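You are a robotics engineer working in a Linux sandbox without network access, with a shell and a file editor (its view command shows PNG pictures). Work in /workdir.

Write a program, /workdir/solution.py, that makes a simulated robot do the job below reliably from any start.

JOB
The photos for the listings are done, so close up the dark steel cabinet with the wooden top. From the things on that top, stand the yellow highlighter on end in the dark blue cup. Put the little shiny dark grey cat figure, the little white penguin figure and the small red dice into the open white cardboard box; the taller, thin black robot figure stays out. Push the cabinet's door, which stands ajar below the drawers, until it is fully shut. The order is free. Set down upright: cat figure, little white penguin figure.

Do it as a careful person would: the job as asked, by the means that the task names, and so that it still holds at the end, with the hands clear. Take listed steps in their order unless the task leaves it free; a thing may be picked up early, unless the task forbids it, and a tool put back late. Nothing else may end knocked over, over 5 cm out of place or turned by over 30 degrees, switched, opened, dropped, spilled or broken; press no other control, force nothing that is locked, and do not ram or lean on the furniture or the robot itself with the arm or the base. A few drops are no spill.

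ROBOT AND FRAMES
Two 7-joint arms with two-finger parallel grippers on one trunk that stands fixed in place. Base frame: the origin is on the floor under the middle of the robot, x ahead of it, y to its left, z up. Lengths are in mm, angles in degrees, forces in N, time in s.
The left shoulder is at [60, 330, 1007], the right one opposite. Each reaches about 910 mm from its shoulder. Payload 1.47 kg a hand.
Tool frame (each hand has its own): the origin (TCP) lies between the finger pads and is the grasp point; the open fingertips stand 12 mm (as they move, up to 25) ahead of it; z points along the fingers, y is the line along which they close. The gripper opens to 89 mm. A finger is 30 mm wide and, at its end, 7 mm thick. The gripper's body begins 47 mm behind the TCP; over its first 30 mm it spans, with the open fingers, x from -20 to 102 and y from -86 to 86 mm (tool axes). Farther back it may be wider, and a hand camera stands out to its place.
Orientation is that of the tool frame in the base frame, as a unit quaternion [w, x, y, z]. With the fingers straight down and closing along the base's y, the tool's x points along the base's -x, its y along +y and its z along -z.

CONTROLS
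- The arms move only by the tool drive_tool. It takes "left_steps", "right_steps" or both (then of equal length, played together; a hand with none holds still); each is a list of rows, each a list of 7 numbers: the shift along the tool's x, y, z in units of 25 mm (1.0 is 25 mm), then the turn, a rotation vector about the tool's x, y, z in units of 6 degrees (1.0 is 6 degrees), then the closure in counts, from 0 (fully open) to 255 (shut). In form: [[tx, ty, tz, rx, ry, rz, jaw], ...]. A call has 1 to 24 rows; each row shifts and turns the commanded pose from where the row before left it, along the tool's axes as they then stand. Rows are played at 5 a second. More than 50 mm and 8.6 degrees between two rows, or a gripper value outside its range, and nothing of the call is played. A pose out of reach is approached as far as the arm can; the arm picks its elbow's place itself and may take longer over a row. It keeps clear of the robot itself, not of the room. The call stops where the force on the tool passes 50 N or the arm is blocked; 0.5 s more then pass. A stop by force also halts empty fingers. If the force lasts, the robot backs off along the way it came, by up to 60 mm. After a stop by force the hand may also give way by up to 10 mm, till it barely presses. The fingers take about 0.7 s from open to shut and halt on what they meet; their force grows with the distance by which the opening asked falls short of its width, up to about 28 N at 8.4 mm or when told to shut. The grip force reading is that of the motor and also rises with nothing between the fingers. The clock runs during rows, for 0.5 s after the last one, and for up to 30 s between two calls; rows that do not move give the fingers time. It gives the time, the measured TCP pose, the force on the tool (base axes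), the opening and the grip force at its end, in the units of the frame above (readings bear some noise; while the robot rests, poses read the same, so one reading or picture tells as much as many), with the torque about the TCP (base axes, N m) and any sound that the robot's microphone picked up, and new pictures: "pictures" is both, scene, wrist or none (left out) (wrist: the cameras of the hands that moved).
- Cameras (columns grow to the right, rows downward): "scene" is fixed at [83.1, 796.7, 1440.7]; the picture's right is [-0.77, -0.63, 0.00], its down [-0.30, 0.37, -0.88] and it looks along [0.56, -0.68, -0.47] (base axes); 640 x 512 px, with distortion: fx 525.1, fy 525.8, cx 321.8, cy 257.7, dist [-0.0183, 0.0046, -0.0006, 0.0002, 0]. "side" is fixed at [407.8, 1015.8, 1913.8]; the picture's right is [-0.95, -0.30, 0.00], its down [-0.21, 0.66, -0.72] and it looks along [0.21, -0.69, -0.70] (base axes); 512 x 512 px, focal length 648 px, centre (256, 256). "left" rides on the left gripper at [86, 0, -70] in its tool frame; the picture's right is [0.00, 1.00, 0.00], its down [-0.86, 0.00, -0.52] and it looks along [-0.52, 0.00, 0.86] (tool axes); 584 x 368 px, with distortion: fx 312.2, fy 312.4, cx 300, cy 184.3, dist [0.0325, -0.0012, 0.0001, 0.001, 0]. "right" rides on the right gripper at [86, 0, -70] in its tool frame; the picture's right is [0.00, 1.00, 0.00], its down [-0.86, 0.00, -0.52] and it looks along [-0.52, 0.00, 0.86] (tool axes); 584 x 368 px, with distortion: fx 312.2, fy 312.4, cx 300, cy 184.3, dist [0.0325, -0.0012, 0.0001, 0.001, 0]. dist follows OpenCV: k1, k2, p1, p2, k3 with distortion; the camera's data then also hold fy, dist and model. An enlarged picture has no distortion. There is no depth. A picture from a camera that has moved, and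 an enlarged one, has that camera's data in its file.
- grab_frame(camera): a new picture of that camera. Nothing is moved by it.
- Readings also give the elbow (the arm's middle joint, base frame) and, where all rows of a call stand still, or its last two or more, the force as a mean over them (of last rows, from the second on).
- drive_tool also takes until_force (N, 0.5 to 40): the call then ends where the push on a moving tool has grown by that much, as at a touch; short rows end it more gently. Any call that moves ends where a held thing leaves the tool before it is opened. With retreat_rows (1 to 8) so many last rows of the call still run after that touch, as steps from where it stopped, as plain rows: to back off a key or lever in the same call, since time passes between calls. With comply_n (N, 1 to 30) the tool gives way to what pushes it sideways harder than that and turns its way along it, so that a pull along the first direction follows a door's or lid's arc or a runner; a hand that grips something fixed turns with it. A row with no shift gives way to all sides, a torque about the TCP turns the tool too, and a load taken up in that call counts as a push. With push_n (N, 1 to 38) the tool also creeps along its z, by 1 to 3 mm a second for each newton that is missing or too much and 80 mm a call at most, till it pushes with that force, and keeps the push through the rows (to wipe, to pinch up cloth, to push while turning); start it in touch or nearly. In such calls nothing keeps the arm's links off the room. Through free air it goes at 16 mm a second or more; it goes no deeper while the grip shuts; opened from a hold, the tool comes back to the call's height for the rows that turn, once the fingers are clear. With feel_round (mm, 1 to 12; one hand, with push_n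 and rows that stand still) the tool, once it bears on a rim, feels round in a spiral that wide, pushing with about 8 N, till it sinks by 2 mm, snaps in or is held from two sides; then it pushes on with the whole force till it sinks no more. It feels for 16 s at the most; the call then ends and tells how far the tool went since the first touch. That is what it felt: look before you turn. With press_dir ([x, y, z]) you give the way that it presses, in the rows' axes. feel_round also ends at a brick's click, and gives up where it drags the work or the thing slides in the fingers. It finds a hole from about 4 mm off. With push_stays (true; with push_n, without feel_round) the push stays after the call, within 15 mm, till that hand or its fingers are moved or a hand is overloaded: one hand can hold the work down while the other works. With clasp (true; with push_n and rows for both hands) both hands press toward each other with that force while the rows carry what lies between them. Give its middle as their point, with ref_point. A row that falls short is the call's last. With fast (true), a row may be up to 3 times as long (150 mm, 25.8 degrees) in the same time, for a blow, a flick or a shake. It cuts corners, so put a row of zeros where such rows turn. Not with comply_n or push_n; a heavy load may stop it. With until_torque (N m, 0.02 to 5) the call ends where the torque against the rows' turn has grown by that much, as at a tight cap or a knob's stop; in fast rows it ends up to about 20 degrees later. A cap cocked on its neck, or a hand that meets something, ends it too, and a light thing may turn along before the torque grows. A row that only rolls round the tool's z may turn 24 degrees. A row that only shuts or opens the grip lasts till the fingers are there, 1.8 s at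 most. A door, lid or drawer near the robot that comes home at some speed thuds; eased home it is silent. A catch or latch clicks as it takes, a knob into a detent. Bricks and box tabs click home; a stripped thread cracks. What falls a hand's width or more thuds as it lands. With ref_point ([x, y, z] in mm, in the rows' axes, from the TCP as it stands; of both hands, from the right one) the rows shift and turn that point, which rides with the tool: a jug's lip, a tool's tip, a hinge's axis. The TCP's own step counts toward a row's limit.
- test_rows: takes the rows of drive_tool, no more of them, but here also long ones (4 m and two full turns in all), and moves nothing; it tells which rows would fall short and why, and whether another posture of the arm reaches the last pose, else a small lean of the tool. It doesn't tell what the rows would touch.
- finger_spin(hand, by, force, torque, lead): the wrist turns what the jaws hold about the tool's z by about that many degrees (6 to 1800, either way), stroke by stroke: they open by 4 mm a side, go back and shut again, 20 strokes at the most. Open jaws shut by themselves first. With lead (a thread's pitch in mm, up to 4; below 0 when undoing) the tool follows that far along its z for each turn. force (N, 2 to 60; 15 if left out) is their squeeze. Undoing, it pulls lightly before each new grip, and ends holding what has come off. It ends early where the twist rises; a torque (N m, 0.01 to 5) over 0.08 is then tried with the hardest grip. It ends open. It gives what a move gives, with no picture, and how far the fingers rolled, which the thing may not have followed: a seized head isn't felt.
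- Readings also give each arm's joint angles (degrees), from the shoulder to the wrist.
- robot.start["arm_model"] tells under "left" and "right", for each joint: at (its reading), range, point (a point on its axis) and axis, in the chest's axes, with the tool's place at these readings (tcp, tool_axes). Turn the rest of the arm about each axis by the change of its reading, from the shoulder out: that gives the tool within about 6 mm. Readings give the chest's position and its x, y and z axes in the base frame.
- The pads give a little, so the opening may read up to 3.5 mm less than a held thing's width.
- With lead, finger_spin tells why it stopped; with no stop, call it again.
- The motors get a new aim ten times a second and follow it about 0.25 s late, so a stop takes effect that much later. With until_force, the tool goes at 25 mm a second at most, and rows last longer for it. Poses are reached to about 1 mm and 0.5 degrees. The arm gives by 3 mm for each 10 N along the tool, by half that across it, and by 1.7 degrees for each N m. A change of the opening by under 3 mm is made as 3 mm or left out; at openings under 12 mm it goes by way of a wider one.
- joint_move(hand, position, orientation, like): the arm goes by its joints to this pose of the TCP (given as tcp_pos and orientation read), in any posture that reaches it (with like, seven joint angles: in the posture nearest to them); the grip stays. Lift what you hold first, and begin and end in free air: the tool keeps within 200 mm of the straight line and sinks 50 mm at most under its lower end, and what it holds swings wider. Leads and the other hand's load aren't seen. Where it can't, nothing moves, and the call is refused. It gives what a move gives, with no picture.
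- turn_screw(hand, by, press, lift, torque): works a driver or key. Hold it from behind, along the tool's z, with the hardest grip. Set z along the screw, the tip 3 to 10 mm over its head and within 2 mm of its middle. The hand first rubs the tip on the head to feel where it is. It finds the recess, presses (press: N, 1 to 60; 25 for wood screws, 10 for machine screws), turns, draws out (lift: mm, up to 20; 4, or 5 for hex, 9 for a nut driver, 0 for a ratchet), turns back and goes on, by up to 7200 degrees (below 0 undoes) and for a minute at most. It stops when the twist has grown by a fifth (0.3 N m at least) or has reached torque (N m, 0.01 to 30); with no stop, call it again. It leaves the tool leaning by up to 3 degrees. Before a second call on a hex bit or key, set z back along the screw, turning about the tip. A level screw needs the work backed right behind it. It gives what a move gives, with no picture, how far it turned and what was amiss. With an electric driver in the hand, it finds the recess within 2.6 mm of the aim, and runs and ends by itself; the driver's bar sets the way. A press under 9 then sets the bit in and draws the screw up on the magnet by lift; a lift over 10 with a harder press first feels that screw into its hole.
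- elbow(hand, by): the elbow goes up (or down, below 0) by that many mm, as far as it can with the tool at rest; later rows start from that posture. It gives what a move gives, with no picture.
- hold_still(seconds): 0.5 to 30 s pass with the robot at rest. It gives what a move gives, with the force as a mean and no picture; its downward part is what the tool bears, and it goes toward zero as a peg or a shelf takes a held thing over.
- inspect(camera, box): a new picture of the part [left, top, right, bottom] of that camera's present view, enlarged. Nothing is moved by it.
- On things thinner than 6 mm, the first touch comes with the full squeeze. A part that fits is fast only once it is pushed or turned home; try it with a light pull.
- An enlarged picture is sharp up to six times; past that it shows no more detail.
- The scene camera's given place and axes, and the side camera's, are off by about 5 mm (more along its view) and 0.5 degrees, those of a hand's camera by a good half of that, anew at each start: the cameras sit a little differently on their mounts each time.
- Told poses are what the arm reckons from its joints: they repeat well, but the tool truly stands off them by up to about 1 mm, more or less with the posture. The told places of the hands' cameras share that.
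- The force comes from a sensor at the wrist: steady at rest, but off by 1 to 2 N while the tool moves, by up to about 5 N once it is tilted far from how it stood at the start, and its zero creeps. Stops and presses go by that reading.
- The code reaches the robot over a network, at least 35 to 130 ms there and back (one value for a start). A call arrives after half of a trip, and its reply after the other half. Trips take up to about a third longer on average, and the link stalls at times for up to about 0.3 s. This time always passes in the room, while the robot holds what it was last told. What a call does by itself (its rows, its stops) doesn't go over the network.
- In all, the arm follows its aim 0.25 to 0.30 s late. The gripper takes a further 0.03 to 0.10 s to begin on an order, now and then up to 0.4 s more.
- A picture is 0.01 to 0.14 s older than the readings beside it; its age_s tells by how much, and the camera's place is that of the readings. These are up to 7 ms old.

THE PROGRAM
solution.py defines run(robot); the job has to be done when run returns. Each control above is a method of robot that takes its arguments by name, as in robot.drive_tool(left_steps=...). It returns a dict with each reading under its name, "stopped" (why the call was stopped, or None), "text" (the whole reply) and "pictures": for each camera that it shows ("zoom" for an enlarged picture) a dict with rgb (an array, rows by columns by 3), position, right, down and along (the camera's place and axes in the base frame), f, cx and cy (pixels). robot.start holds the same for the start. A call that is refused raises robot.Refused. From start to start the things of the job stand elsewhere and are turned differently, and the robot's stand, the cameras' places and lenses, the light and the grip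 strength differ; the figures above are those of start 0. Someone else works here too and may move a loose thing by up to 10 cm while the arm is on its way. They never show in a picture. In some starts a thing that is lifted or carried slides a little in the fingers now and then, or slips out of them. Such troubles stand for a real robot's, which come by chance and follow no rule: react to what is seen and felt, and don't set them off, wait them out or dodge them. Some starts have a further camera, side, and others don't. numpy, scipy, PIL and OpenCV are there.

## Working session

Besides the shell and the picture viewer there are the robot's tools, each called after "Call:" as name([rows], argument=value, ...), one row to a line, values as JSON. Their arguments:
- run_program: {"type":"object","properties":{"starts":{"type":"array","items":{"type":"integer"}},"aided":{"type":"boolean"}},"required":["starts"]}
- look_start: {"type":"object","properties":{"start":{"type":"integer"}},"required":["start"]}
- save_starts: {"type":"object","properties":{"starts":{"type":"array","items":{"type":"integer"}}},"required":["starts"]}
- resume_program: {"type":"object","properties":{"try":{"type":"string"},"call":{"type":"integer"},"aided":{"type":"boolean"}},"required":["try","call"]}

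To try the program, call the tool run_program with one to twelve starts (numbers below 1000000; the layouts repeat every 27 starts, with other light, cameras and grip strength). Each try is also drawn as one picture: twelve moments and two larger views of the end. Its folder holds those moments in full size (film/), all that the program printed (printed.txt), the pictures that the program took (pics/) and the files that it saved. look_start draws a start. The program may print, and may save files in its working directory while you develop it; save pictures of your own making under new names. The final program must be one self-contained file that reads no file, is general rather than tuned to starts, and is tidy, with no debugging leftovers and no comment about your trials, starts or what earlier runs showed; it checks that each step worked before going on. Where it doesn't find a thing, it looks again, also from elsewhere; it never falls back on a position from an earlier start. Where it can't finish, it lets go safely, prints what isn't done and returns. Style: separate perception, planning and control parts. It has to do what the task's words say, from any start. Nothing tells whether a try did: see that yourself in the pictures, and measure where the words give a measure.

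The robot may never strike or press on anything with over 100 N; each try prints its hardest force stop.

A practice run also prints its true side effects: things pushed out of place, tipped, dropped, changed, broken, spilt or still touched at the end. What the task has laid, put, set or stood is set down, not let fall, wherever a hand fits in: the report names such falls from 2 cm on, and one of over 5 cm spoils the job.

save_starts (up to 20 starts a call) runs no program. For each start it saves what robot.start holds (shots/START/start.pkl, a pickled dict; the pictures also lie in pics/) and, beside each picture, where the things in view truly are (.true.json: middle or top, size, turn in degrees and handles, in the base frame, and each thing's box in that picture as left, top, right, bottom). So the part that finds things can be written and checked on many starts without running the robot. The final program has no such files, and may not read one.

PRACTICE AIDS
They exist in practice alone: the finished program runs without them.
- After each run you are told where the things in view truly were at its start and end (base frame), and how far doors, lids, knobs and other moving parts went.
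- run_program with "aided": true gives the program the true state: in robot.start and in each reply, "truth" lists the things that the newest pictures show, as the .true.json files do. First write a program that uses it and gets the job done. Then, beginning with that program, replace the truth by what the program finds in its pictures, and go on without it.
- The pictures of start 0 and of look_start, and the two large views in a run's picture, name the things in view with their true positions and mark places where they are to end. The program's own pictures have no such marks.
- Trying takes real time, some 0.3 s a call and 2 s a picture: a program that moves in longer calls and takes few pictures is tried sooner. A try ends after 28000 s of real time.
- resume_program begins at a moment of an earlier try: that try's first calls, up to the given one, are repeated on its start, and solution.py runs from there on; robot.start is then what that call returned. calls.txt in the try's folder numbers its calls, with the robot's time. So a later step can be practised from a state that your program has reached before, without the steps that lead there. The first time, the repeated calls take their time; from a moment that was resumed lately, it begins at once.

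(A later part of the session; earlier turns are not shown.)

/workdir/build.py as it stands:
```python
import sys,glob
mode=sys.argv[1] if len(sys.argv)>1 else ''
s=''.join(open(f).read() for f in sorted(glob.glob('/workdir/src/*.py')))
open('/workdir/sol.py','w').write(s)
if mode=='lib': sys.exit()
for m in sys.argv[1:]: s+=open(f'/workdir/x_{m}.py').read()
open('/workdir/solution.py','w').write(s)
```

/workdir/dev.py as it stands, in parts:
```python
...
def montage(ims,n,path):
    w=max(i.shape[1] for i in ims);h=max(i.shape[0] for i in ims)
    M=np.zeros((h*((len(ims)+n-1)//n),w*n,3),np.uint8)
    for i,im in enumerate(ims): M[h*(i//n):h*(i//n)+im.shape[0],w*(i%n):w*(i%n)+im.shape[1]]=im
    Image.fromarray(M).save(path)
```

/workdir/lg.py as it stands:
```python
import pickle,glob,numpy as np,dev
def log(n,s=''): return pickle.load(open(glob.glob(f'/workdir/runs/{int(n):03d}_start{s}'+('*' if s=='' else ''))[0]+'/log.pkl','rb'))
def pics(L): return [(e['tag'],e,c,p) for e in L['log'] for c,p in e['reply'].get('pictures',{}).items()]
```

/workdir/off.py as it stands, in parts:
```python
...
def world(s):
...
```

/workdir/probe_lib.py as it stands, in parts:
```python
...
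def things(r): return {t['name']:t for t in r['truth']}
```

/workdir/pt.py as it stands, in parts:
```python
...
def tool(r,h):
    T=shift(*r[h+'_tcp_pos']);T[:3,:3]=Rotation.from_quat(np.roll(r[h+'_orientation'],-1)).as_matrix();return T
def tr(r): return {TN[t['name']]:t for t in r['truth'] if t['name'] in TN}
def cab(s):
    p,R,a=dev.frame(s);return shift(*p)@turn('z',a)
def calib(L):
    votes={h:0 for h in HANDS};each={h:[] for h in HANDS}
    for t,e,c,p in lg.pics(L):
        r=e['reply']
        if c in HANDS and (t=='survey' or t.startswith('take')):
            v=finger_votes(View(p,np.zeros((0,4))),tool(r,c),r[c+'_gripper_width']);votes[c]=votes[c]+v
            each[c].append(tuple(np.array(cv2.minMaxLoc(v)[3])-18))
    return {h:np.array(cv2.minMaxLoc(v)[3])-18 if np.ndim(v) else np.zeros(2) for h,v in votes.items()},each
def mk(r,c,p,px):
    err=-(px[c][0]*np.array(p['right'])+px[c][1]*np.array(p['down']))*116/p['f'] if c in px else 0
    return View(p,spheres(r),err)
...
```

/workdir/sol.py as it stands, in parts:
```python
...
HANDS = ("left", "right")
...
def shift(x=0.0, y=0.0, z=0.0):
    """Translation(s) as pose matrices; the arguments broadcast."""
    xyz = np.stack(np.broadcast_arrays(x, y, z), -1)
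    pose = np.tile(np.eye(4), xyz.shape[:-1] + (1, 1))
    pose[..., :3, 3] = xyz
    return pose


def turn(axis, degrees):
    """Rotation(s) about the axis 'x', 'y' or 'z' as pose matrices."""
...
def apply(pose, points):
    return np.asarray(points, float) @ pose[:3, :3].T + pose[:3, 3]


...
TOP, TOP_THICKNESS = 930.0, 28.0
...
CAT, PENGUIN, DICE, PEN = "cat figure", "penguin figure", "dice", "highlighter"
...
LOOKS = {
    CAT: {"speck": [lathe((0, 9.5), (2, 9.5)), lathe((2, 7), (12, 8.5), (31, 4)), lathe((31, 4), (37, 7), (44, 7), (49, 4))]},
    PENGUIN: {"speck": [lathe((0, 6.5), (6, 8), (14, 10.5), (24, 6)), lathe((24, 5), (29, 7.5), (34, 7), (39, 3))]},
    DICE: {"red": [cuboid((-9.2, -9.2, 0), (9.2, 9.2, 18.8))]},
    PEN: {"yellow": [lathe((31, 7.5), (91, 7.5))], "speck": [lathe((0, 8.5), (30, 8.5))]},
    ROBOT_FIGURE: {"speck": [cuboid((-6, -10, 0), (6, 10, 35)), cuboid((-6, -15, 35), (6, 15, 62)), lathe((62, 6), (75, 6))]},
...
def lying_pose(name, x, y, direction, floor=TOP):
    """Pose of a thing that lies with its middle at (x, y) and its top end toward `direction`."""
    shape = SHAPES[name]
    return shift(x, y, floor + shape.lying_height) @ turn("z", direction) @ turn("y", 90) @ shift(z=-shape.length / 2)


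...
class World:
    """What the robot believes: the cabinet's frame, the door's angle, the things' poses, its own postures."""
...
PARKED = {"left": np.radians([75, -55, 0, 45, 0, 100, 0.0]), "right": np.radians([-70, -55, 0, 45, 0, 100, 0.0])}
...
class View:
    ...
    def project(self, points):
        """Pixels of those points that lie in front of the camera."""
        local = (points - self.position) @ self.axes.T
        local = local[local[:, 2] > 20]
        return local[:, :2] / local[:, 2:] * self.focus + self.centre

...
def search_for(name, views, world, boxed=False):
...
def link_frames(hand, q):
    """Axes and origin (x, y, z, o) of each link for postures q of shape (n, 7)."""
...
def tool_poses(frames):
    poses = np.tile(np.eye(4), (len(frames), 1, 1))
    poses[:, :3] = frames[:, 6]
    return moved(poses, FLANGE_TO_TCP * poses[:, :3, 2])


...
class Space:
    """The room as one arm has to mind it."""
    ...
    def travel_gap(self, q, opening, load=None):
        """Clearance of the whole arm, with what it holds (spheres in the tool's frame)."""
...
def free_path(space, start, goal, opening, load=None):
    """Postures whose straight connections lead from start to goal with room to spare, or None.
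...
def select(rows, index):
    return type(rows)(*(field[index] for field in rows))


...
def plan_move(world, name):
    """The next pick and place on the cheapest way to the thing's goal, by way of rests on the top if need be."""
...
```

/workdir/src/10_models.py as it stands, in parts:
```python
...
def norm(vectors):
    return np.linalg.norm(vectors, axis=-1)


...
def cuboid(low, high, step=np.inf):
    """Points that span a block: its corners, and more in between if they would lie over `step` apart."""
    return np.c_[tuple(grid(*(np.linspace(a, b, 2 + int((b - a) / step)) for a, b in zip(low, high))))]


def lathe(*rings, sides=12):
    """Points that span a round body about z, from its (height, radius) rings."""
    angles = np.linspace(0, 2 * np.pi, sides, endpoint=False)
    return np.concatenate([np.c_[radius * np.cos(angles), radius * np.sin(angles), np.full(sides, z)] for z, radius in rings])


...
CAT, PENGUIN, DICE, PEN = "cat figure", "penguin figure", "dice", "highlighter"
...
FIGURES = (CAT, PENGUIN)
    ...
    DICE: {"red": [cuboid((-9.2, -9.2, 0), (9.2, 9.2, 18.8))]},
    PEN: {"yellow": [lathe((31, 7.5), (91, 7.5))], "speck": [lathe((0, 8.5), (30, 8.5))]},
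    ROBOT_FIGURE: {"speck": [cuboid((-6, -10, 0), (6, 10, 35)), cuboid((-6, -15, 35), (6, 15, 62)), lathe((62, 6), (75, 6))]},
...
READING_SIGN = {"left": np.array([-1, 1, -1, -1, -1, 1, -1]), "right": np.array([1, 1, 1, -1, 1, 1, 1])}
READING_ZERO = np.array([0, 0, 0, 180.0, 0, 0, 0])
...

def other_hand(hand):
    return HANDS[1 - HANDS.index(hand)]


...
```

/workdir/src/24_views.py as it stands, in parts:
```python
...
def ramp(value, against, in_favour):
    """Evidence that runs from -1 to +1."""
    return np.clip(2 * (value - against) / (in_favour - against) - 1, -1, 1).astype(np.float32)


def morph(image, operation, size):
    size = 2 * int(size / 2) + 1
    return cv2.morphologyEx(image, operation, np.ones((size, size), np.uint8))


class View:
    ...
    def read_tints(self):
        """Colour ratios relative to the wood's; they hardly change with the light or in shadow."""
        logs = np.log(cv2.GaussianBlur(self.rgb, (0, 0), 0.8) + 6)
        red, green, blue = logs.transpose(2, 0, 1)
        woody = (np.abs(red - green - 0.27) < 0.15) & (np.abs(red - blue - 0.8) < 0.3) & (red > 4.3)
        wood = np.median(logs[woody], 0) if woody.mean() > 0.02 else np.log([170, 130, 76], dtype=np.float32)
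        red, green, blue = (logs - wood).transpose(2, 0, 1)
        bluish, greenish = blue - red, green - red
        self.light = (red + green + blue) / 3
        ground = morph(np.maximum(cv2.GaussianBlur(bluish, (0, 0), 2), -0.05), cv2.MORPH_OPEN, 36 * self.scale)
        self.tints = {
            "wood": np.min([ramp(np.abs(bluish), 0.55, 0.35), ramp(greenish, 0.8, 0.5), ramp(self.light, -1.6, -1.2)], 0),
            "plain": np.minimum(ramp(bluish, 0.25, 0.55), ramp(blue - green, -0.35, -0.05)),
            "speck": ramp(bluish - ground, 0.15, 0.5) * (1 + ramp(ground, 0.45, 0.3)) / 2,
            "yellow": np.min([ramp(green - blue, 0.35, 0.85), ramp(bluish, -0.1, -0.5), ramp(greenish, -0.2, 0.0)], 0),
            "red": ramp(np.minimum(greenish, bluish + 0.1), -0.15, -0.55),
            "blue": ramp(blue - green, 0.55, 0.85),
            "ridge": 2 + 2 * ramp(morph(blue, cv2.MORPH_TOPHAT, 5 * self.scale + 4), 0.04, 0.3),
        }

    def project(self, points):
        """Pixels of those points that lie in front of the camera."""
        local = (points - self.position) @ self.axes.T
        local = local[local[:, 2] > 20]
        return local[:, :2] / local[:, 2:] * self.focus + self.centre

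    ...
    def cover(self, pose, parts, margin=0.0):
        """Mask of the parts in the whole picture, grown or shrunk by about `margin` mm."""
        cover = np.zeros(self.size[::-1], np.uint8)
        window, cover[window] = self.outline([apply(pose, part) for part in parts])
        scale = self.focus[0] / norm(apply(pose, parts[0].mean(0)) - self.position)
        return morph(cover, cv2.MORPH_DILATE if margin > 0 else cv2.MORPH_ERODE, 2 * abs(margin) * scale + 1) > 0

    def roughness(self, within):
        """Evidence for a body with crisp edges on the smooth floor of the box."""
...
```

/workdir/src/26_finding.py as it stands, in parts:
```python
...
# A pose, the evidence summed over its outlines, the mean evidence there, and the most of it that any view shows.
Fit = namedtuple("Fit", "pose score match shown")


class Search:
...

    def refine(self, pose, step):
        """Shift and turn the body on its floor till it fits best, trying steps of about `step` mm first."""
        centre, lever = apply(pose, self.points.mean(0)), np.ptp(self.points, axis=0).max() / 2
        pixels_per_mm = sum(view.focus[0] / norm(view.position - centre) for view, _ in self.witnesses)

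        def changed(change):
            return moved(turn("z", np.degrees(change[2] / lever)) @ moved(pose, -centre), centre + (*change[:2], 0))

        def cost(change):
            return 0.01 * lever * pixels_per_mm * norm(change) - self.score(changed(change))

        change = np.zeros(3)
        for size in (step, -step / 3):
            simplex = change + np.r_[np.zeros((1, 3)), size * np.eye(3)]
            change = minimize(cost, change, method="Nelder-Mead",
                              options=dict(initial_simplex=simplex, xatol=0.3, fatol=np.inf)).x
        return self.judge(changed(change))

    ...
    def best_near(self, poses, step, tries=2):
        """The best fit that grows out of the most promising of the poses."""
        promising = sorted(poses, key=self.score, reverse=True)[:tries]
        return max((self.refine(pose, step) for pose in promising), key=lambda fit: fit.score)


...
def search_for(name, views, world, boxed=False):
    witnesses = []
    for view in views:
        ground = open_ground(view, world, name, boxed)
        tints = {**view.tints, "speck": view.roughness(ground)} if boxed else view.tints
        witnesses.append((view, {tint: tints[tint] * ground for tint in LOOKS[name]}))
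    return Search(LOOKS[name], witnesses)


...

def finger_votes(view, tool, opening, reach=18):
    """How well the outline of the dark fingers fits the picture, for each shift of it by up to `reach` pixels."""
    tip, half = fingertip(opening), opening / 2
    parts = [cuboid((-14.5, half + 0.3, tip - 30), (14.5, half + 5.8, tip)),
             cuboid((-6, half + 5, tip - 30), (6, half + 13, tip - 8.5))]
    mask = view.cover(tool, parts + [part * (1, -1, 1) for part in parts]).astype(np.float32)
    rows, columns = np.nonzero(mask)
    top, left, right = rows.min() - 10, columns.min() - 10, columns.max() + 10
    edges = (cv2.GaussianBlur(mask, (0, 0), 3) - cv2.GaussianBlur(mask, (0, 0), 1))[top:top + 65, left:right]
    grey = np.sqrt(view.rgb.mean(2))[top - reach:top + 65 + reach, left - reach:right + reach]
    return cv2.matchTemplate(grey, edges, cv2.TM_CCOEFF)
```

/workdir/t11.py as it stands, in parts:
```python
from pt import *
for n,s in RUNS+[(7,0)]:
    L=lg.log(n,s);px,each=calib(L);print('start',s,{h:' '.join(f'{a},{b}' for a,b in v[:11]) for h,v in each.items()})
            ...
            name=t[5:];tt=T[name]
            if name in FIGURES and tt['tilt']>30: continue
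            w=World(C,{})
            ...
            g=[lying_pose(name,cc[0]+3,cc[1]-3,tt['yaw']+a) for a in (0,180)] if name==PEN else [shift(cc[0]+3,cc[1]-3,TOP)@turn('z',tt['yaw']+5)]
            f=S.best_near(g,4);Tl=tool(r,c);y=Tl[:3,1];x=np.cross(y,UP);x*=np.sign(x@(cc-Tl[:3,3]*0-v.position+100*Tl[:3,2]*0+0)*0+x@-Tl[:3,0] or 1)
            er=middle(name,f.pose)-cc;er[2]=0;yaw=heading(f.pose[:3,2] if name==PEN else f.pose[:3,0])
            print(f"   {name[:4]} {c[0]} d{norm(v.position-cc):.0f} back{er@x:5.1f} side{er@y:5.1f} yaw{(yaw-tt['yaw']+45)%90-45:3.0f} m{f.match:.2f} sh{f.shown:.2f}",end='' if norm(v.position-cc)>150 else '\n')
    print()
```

View /workdir/v/ev.png

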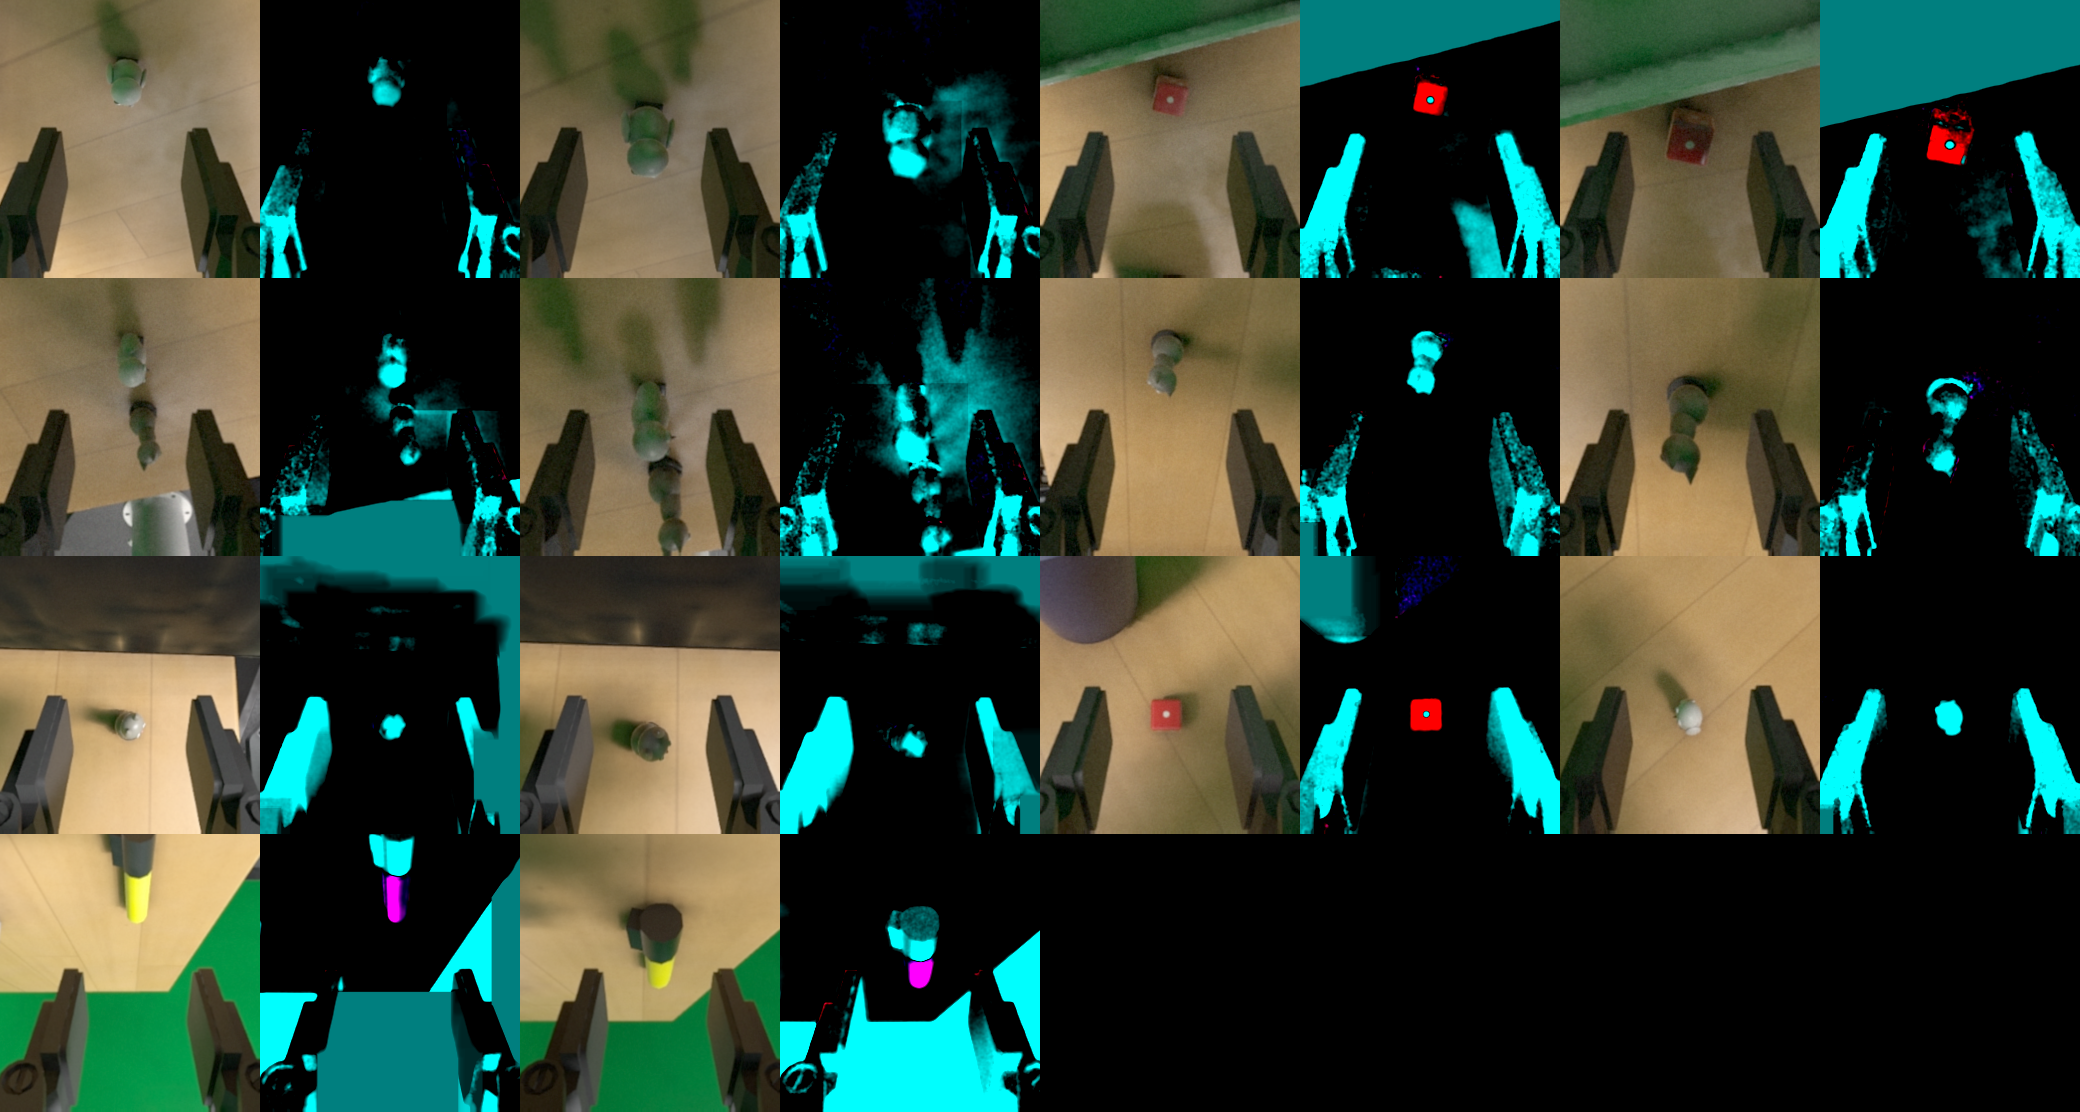

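```bash
cd /workdir && python3 - <<'E'
p='/workdir/src/26_finding.py';s=open(p).read()
a=s.index('def finger_votes')
s=s[:a]+'''def finger_votes(view, tool):
    """How well the outline of the shut fingers fits the picture, for each shift of it by up to FINGER_REACH pixels."""
    mask = view.cover(tool, SHUT_FINGERS).astype(np.float32)
    rows, columns = np.nonzero(mask)
    top, left, right, reach = rows.min() - 8, columns.min() - 8, columns.max() + 8, FINGER_REACH
    edges = (cv2.GaussianBlur(mask, (0, 0), 2) - cv2.GaussianBlur(mask, (0, 0), 0.8))[top:top + 60, left:right]
    grey = np.log(view.rgb.mean(2) + 20)[top - reach:top + 60 + reach, left - reach:right + reach]
    return cv2.matchTemplate(grey, edges, cv2.TM_CCOEFF)


'''
s=s.replace('''Fit = namedtuple("Fit", "pose score match shown")
''','''Fit = namedtuple("Fit", "pose score match shown")
FINGER_REACH = 20
''')
s=s.replace('''    def refine(self, pose, step):
        """Shift and turn the body on its floor till it fits best, trying steps of about `step` mm first."""''','''    def refine(self, pose, step, trust=0.01):
        """Shift and turn the body on its floor till it fits best, trying steps of about `step` mm first.

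        With more trust in the given pose, it takes clearer evidence to move it.
        """''')
s=s.replace('''        pixels_per_mm = sum(view.focus[0] / norm(view.position - centre) for view, _ in self.witnesses)
''','''        drag = trust * lever * sum((view.focus[0] / norm(view.position - centre)) ** 2 for view, _ in self.witnesses)
''').replace("0.01 * lever * pixels_per_mm * norm(change)","drag * norm(change)")
s=s.replace('''        tints = {**view.tints, "speck": view.roughness(ground)} if boxed else view.tints
''','''        tints = dict(view.tints)
        if boxed or name in FIGURES:
            rough = view.roughness(ground)
            tints["speck"] = rough if boxed else np.clip(tints["speck"] + ROUGH * (1 + rough), -1, 1)
''').replace("FINGER_REACH = 20","FINGER_REACH = 20\nROUGH = 0.6")
open(p,'w').write(s)
p='/workdir/src/10_models.py';s=open(p).read()
s=s.replace('''

def other_hand''','''SHUT_FINGERS = [cuboid((0, -5.9, 0), (13.4, 5.9, 24.5)), cuboid((-5, -13.1, -5), (5, 13.1, 16))]


def other_hand''')
open(p,'w').write(s)
p='/workdir/src/24_views.py';s=open(p).read()
s=s.replace('''np.min([ramp(green - blue, 0.35, 0.85), ramp(bluish, -0.1, -0.5), ramp(greenish, -0.2, 0.0)], 0)''','''np.minimum(ramp(green - blue + 0.5 * np.minimum(green, 0), 0.2, 0.65), ramp(abs(greenish - 0.3), 0.5, 0.3))''')
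open(p,'w').write(s)
p='/workdir/pt.py';s=open(p).read()
s=s.replace("(t=='survey' or t.startswith('take'))","r[c+'_gripper_width']<0.5 and (t in('survey','inbox') or c=='right')").replace(",tool(r,c),r[c+'_gripper_width'])",",tool(r,c))").replace("-18","-20")
open(p,'w').write(s)
p='/workdir/t11.py';s=open(p).read()
s=s.replace("f=S.best_near(g,4);","f=max((S.refine(x,4,0.3) for x in g),key=lambda f:f.score);").replace("RUNS+[(7,0)]","RUNS").replace("            if name in FIGURES and","            if name==DICE and s!=16 and norm(np.array(tt['centre'])-p['position'])<175: continue\n            if name in FIGURES and")
s=s.replace(" back{er@x:5.1f} side{er@y:5.1f} yaw{(yaw-tt['yaw']+45)%90-45:3.0f} m{f.match:.2f} sh{f.shown:.2f}\",end='' if norm(v.position-cc)>150 else '\\n')"," {er@x:.1f} {er@y:.1f} m{f.match:.2f}\",end='')")
open(p,'w').write(s)
E
python3 build.py lib; python3 t11.py
```

```text
start 1 {'left': '-3,3 -3,4 -3,4 -3,5 -3,5', 'right': ''}
   high l d222 -1.6 -1.6 m0.88   high l d168 -0.2 -1.1 m0.83   dice l d207 -0.7 -0.6 m0.88   peng l d216 -1.5 -0.4 m0.99   peng l d163 -0.6 -0.1 m0.60   cat  l d216 -2.2 -2.1 m0.97   cat  l d164 -2.0 -2.6 m0.97
start 2 {'left': '-7,-2 -8,-2 -7,-2 -7,-1', 'right': ''}
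   high l d213 -0.5 1.2 m0.73   high l d160 -0.7 2.0 m0.72   dice l d183 -0.5 0.3 m0.73   peng l d179 1.0 0.5 m1.00   peng l d135 0.7 0.9 m1.00   cat  l d181 -1.2 -3.9 m1.00   cat  l d136 -1.5 -2.5 m1.00
start 6 {'left': '-4,2 -4,2 -7,3 -3,2', 'right': '11,7 11,4 10,5'}
   high l d205 -3.0 2.2 m0.86   high l d153 -2.5 3.3 m0.86   high l d208 -2.0 2.1 m0.88   high l d156 -2.2 2.9 m0.79   high r d196 11.8 0.7 m0.34   high r d99 2.3 1.3 m0.65   high r d195 12.3 1.4 m0.41   high r d166 2.0 0.7 m-0.08   high r d196 12.0 1.4 m0.41   high r d167 8.1 0.3 m-0.22   dice l d203 -0.7 -0.2 m0.87   peng l d211 -1.6 -0.4 m1.00   peng l d158 -1.4 -0.2 m1.00
start 8 {'left': '1,-7 5,-8 3,-7', 'right': '-2,-1 -2,0'}
   high l d217 -3.4 1.0 m0.81   high l d164 -2.9 1.9 m0.84   dice l d203 -0.1 0.0 m0.87
start 13 {'left': '-1,2 -2,0 -2,0 -4,-1', 'right': '4,8 4,8'}
   high l d221 -2.7 -2.2 m0.87   high l d170 -1.6 -2.2 m0.89   dice l d207 -1.0 0.1 m0.88   peng l d215 -2.0 0.3 m1.00   peng l d162 -0.4 -0.2 m0.98
start 16 {'left': '1,1 1,1 0,1 0,2', 'right': ''}
   high l d212 -0.8 0.6 m0.78   high l d160 -0.7 1.1 m0.81   dice l d192 -1.1 0.4 m0.35   dice l d145 -1.9 -0.2 m0.05   peng l d178 0.3 1.4 m0.97   peng l d135 -0.7 1.8 m1.00   cat  l d174 0.3 -2.9 m1.00   cat  l d131 -2.0 -1.9 m0.97
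```

```bash
cd /workdir && cat > t12.py <<'E'
from pt import *
ims=[]
for n,s,tag,idx in ((8,6,'take highlighter',(2,4,7)),(8,13,'take highlighter',(1,)),(8,8,'take highlighter',(1,)),(8,16,'take dice',(1,))):
    L=lg.log(n,s);px,_=calib(L)
    P=[(e['reply'],c,p) for t,e,c,p in lg.pics(L) if c in HANDS and t==tag];name=tag[5:]
    for i in idx:
        v=mk(*P[i],px);tt=tr(P[i][0])[name];cc=tt['centre'];w=World(cab(s),{});S=search_for(name,[v],w)
        g=max([lying_pose(name,cc[0],cc[1],tt['yaw']+a) for a in (0,180)],key=S.score) if name==PEN else shift(cc[0],cc[1],TOP)@turn('z',tt['yaw'])
        m=S.witnesses[0][1];ks=list(m)
        for im in ((255*(v.rgb/255)**.7).astype(np.uint8),(np.stack([m[ks[0]],m[ks[0]],m[ks[-1]]],-1)*127+127).astype(np.uint8)):
            im=cv2.resize(im,None,fx=2,fy=2)
            for parts in LOOKS[name].values():
                for q in parts: cv2.polylines(im,[cv2.convexHull((2*v.project(apply(g,q))+.5).astype(np.int32))],True,(255,0,0),1)
            ims.append(im[40:736,430:750])
        print(v.position[2]-TOP)
dev.montage(ims,6,'v/ev.png')
E
python3 t12.py
```

```text
214.8275643818065
104.21192568866104
52.71861370916076
160.39895964125571
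158.34187187700172
141.99752466367704
```

View /workdir/v/ev.png

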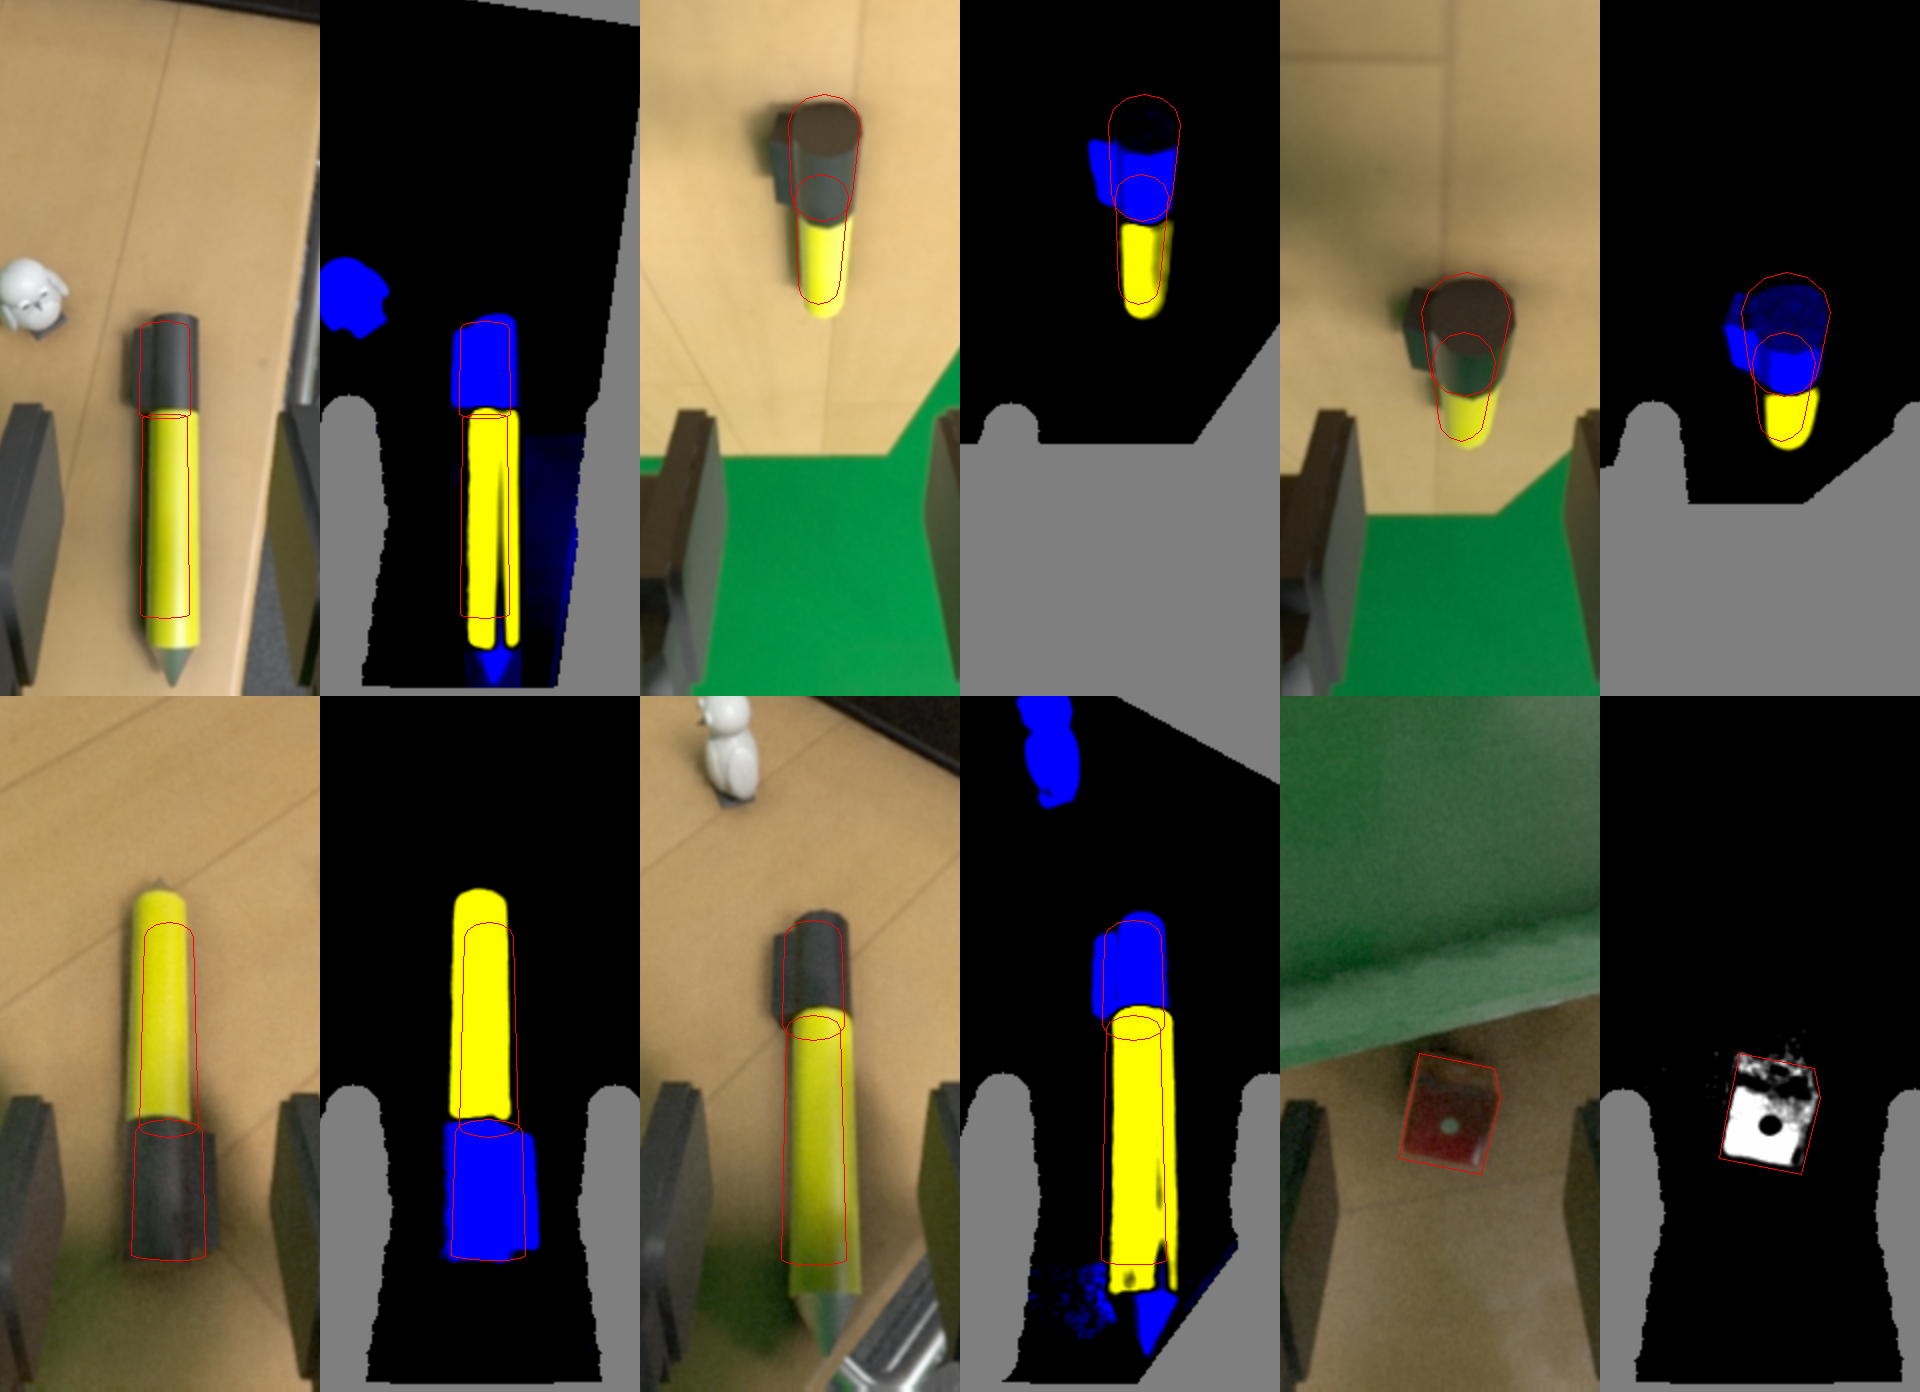

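```bash
cd /workdir && python3 - <<'E'
p='/workdir/src/10_models.py';s=open(p).read()
s=s.replace('''{"yellow": [lathe((31, 7.5), (91, 7.5))], "speck": [lathe((0, 8.5), (30, 8.5))]}''','''{"yellow": [lathe((29.5, 7.8), (100, 7.8))], "speck": [lathe((-1, 8.5), (29.5, 8.5))]}''')
open(p,'w').write(s)
p='/workdir/src/24_views.py';s=open(p).read()
a=s.index('        self.tints = {');b=s.index('    def project')
s=s[:a]+'''        black = np.minimum(ramp(morph(self.light, cv2.MORPH_BLACKHAT, 36 * self.scale), 0.7, 1.2), ramp(greenish, 0.4, 0.2))
        speck = np.maximum(ramp(bluish - ground, 0.15, 0.5), black)
        yellow = np.minimum(ramp(green - blue + 0.5 * np.minimum(green, 0), 0.2, 0.65), ramp(abs(greenish - 0.3), 0.5, 0.3))
        self.tints = {
            "wood": np.min([ramp(np.abs(bluish), 0.55, 0.35), ramp(greenish, 0.8, 0.5), ramp(self.light, -1.6, -1.2)], 0),
            "plain": np.minimum(ramp(bluish, 0.25, 0.55), ramp(blue - green, -0.35, -0.05)),
            "speck": np.maximum(speck, np.minimum(yellow, 0)) * (1 + ramp(ground, 0.45, 0.3)) / 2,
            "yellow": np.maximum(yellow, np.minimum(speck, 0)),
            "red": ramp(greenish, -0.12, -0.45),
            "blue": ramp(blue - green, 0.55, 0.85),
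            "ridge": 2 + 2 * ramp(morph(blue, cv2.MORPH_TOPHAT, 5 * self.scale + 4), 0.04, 0.3),
        }

'''+s[b:]
open(p,'w').write(s)
E
python3 build.py lib; python3 t11.py | grep -v start; cat > t13.py <<'E'
from pt import *
import off
for s,tag in ((8,'left dice'),(13,'inbox'),(6,'inbox')):
    L=lg.log(8,s);e=[e for e in L['log'] if e['tag']==tag][-1];r=e['reply']
    w=off.world(s)
    for n,t in tr(r).items():
        if n!=PEN: w.things[n]=shift(*t.get('centre',t.get('top'))[:2],TOP)@turn('z',t['yaw'])
    del w.things[PEN]
    w.postures={h:PARKED[h].copy() for h in HANDS}
    print(s,[ (h,np.degrees(np.radians(READING_ZERO+READING_SIGN[h]*np.array(r[h+'_joint angles'])))) for h in HANDS])
    m=plan_move(w,PENGUIN if s==8 else CAT);take=select(m.takes,0);sp=Space(w,m.hand)
    print(m.hand,m.rest is not None,np.degrees(take.high),sp.travel_gap(np.array([PARKED[m.hand],take.high]),46))
    t=time.time();p=free_path(sp,PARKED[m.hand],take.high,46);print(p and np.degrees(p),time.time()-t)
E
python3 t13.py
```

```text
   high l d222 -1.2 -1.1 m0.97   high l d168 0.1 -1.6 m0.96   dice l d207 -0.7 -0.6 m0.91   peng l d216 -1.8 -0.8 m0.98   peng l d163 -1.1 -0.5 m0.60   cat  l d216 -2.2 -2.1 m0.97   cat  l d164 -2.1 -2.3 m0.96
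   high l d213 -1.1 2.2 m0.90   high l d160 -1.3 2.7 m0.85   dice l d183 -0.2 0.3 m0.79   peng l d179 0.1 1.1 m1.00   peng l d135 0.5 1.0 m1.00   cat  l d181 -1.2 -3.7 m1.00   cat  l d136 -1.7 -2.8 m1.00
   high l d205 -1.8 2.2 m0.93   high l d153 -2.4 2.6 m0.87   high l d208 -1.7 2.1 m0.89   high l d156 -1.6 3.0 m0.80   high r d196 1.5 -0.4 m0.93   high r d99 -0.2 0.7 m0.94   high r d195 1.3 0.9 m0.96   high r d166 -1.2 0.7 m0.88   high r d196 0.1 0.7 m0.97   high r d167 -2.0 0.8 m0.88   dice l d203 -0.7 -0.1 m0.90   peng l d211 -1.6 -0.9 m1.00   peng l d158 -1.4 -0.4 m1.00
   high l d217 -3.3 1.0 m0.93   high l d164 -3.4 2.1 m0.90   dice l d203 -0.2 0.2 m0.90
   high l d221 -2.6 -1.9 m0.92   high l d170 -2.1 -2.1 m0.97   dice l d207 -1.1 0.2 m0.91   peng l d215 -1.9 0.0 m1.00   peng l d162 -0.4 -0.2 m0.98
   high l d212 -1.1 1.3 m0.93   high l d160 -1.5 1.8 m0.93   dice l d192 -0.5 0.1 m0.46   dice l d145 -1.4 -0.1 m0.12   peng l d178 0.7 1.5 m0.96   peng l d135 -1.3 1.8 m1.00   cat  l d174 0.1 -2.7 m1.00   cat  l d131 -1.9 -2.0 m0.98
8 [('left', array([-27. , -19.3,  -0.3,  47.5,  -0.5,   5.8,   0.7])), ('right', array([-67.5, -54.9,  -1.2,  45.1,  -1. , 100.1,   1.6]))]
right False [ 21.3  -0.9  -9.2  62.3 -56.4  44.2  86.8] [30. 30.]
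None 5.665353775024414
13 [('left', array([-22.5, -14.4,   0.2,  52.1,  -0.1,   5.4,   0.2])), ('right', array([-67.5, -55.1,  -1.2,  44.9,  -1. , 100. ,   1.6]))]
right True [ 19.9  32.6  -8.  110.4 -28.8  64.8  73.3] [30. 30.]
None 5.687460422515869
6 [('left', array([-26.4,  -6.1,  -2.3,  60.2,   0. ,   5. ,   0. ])), ('right', array([-67.3, -55. ,  -1.2,  45. ,  -1. , 100. ,   1.7]))]
right False [ 11.2  16.9  -9.6  85.  -33.2  38.4  56.8] [30. 30.]
None 6.076720476150513
```

```bash
cd /workdir && cat >> t13.py <<'E'
    a=PARKED['right'].copy();b=a.copy();b[0]=take.high[0];b[6]=take.high[6]
    print('swing',sp.travel_gap(np.linspace(a,b,15),46));print('unfold',sp.travel_gap(np.linspace(b,take.high,15),46))
    print(apply(np.linalg.inv(w.cabinet),tool_poses(link_frames('right',np.linspace(b,take.high,5)))[:,:3,3]).round().tolist())
E
sed -i 's/^    t=time.time();p=free_path.*//' t13.py; python3 t13.py
```

```text
8 [('left', array([-27. , -19.3,  -0.3,  47.5,  -0.5,   5.8,   0.7])), ('right', array([-67.5, -54.9,  -1.2,  45.1,  -1. , 100.1,   1.6]))]
right False [ 21.3  -0.9  -9.2  62.3 -56.4  44.2  86.8] [30. 30.]
swing [30. 30. 30. 30. 30. 30. 30. 30. 30. 30. 30. 30. 30. 30. 30.]
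unfold [30.  30.  30.  30.  30.  19.4  1.1  1.2  4.1  8.8 15.1 23.2 26.7 30.  30. ]
[[-272.0, -181.0, 1107.0], [-162.0, -213.0, 1109.0], [-57.0, -237.0, 1107.0], [41.0, -242.0, 1091.0], [123.0, -227.0, 1054.0]]
13 [('left', array([-22.5, -14.4,   0.2,  52.1,  -0.1,   5.4,   0.2])), ('right', array([-67.5, -55.1,  -1.2,  44.9,  -1. , 100. ,   1.6]))]
right True [ 19.9  32.6  -8.  110.4 -28.8  64.8  73.3] [30. 30.]
swing [30. 30. 30. 30. 30. 30. 30. 30. 30. 30. 30. 30. 30. 30. 30.]
unfold [ 30.   30.   30.   30.   30.   11.1 -12.9  -9.7  -6.   -1.8   3.1   8.7  15.1  22.3  30. ]
[[-320.0, -235.0, 1107.0], [-195.0, -235.0, 1144.0], [-57.0, -236.0, 1145.0], [76.0, -235.0, 1109.0], [191.0, -230.0, 1038.0]]
6 [('left', array([-26.4,  -6.1,  -2.3,  60.2,   0. ,   5. ,   0. ])), ('right', array([-67.3, -55. ,  -1.2,  45. ,  -1. , 100. ,   1.7]))]
right False [ 11.2  16.9  -9.6  85.  -33.2  38.4  56.8] [30. 30.]
swing [30. 30. 30. 30. 30. 30. 30. 30. 30. 30. 30. 30. 30. 30. 30.]
unfold [30.  30.  30.  30.  30.  30.  30.  28.5 27.7 28.  29.6 30.  30.  30.  30. ]
[[-313.0, -163.0, 1107.0], [-185.0, -186.0, 1129.0], [-54.0, -210.0, 1130.0], [70.0, -225.0, 1108.0], [178.0, -224.0, 1059.0]]
```

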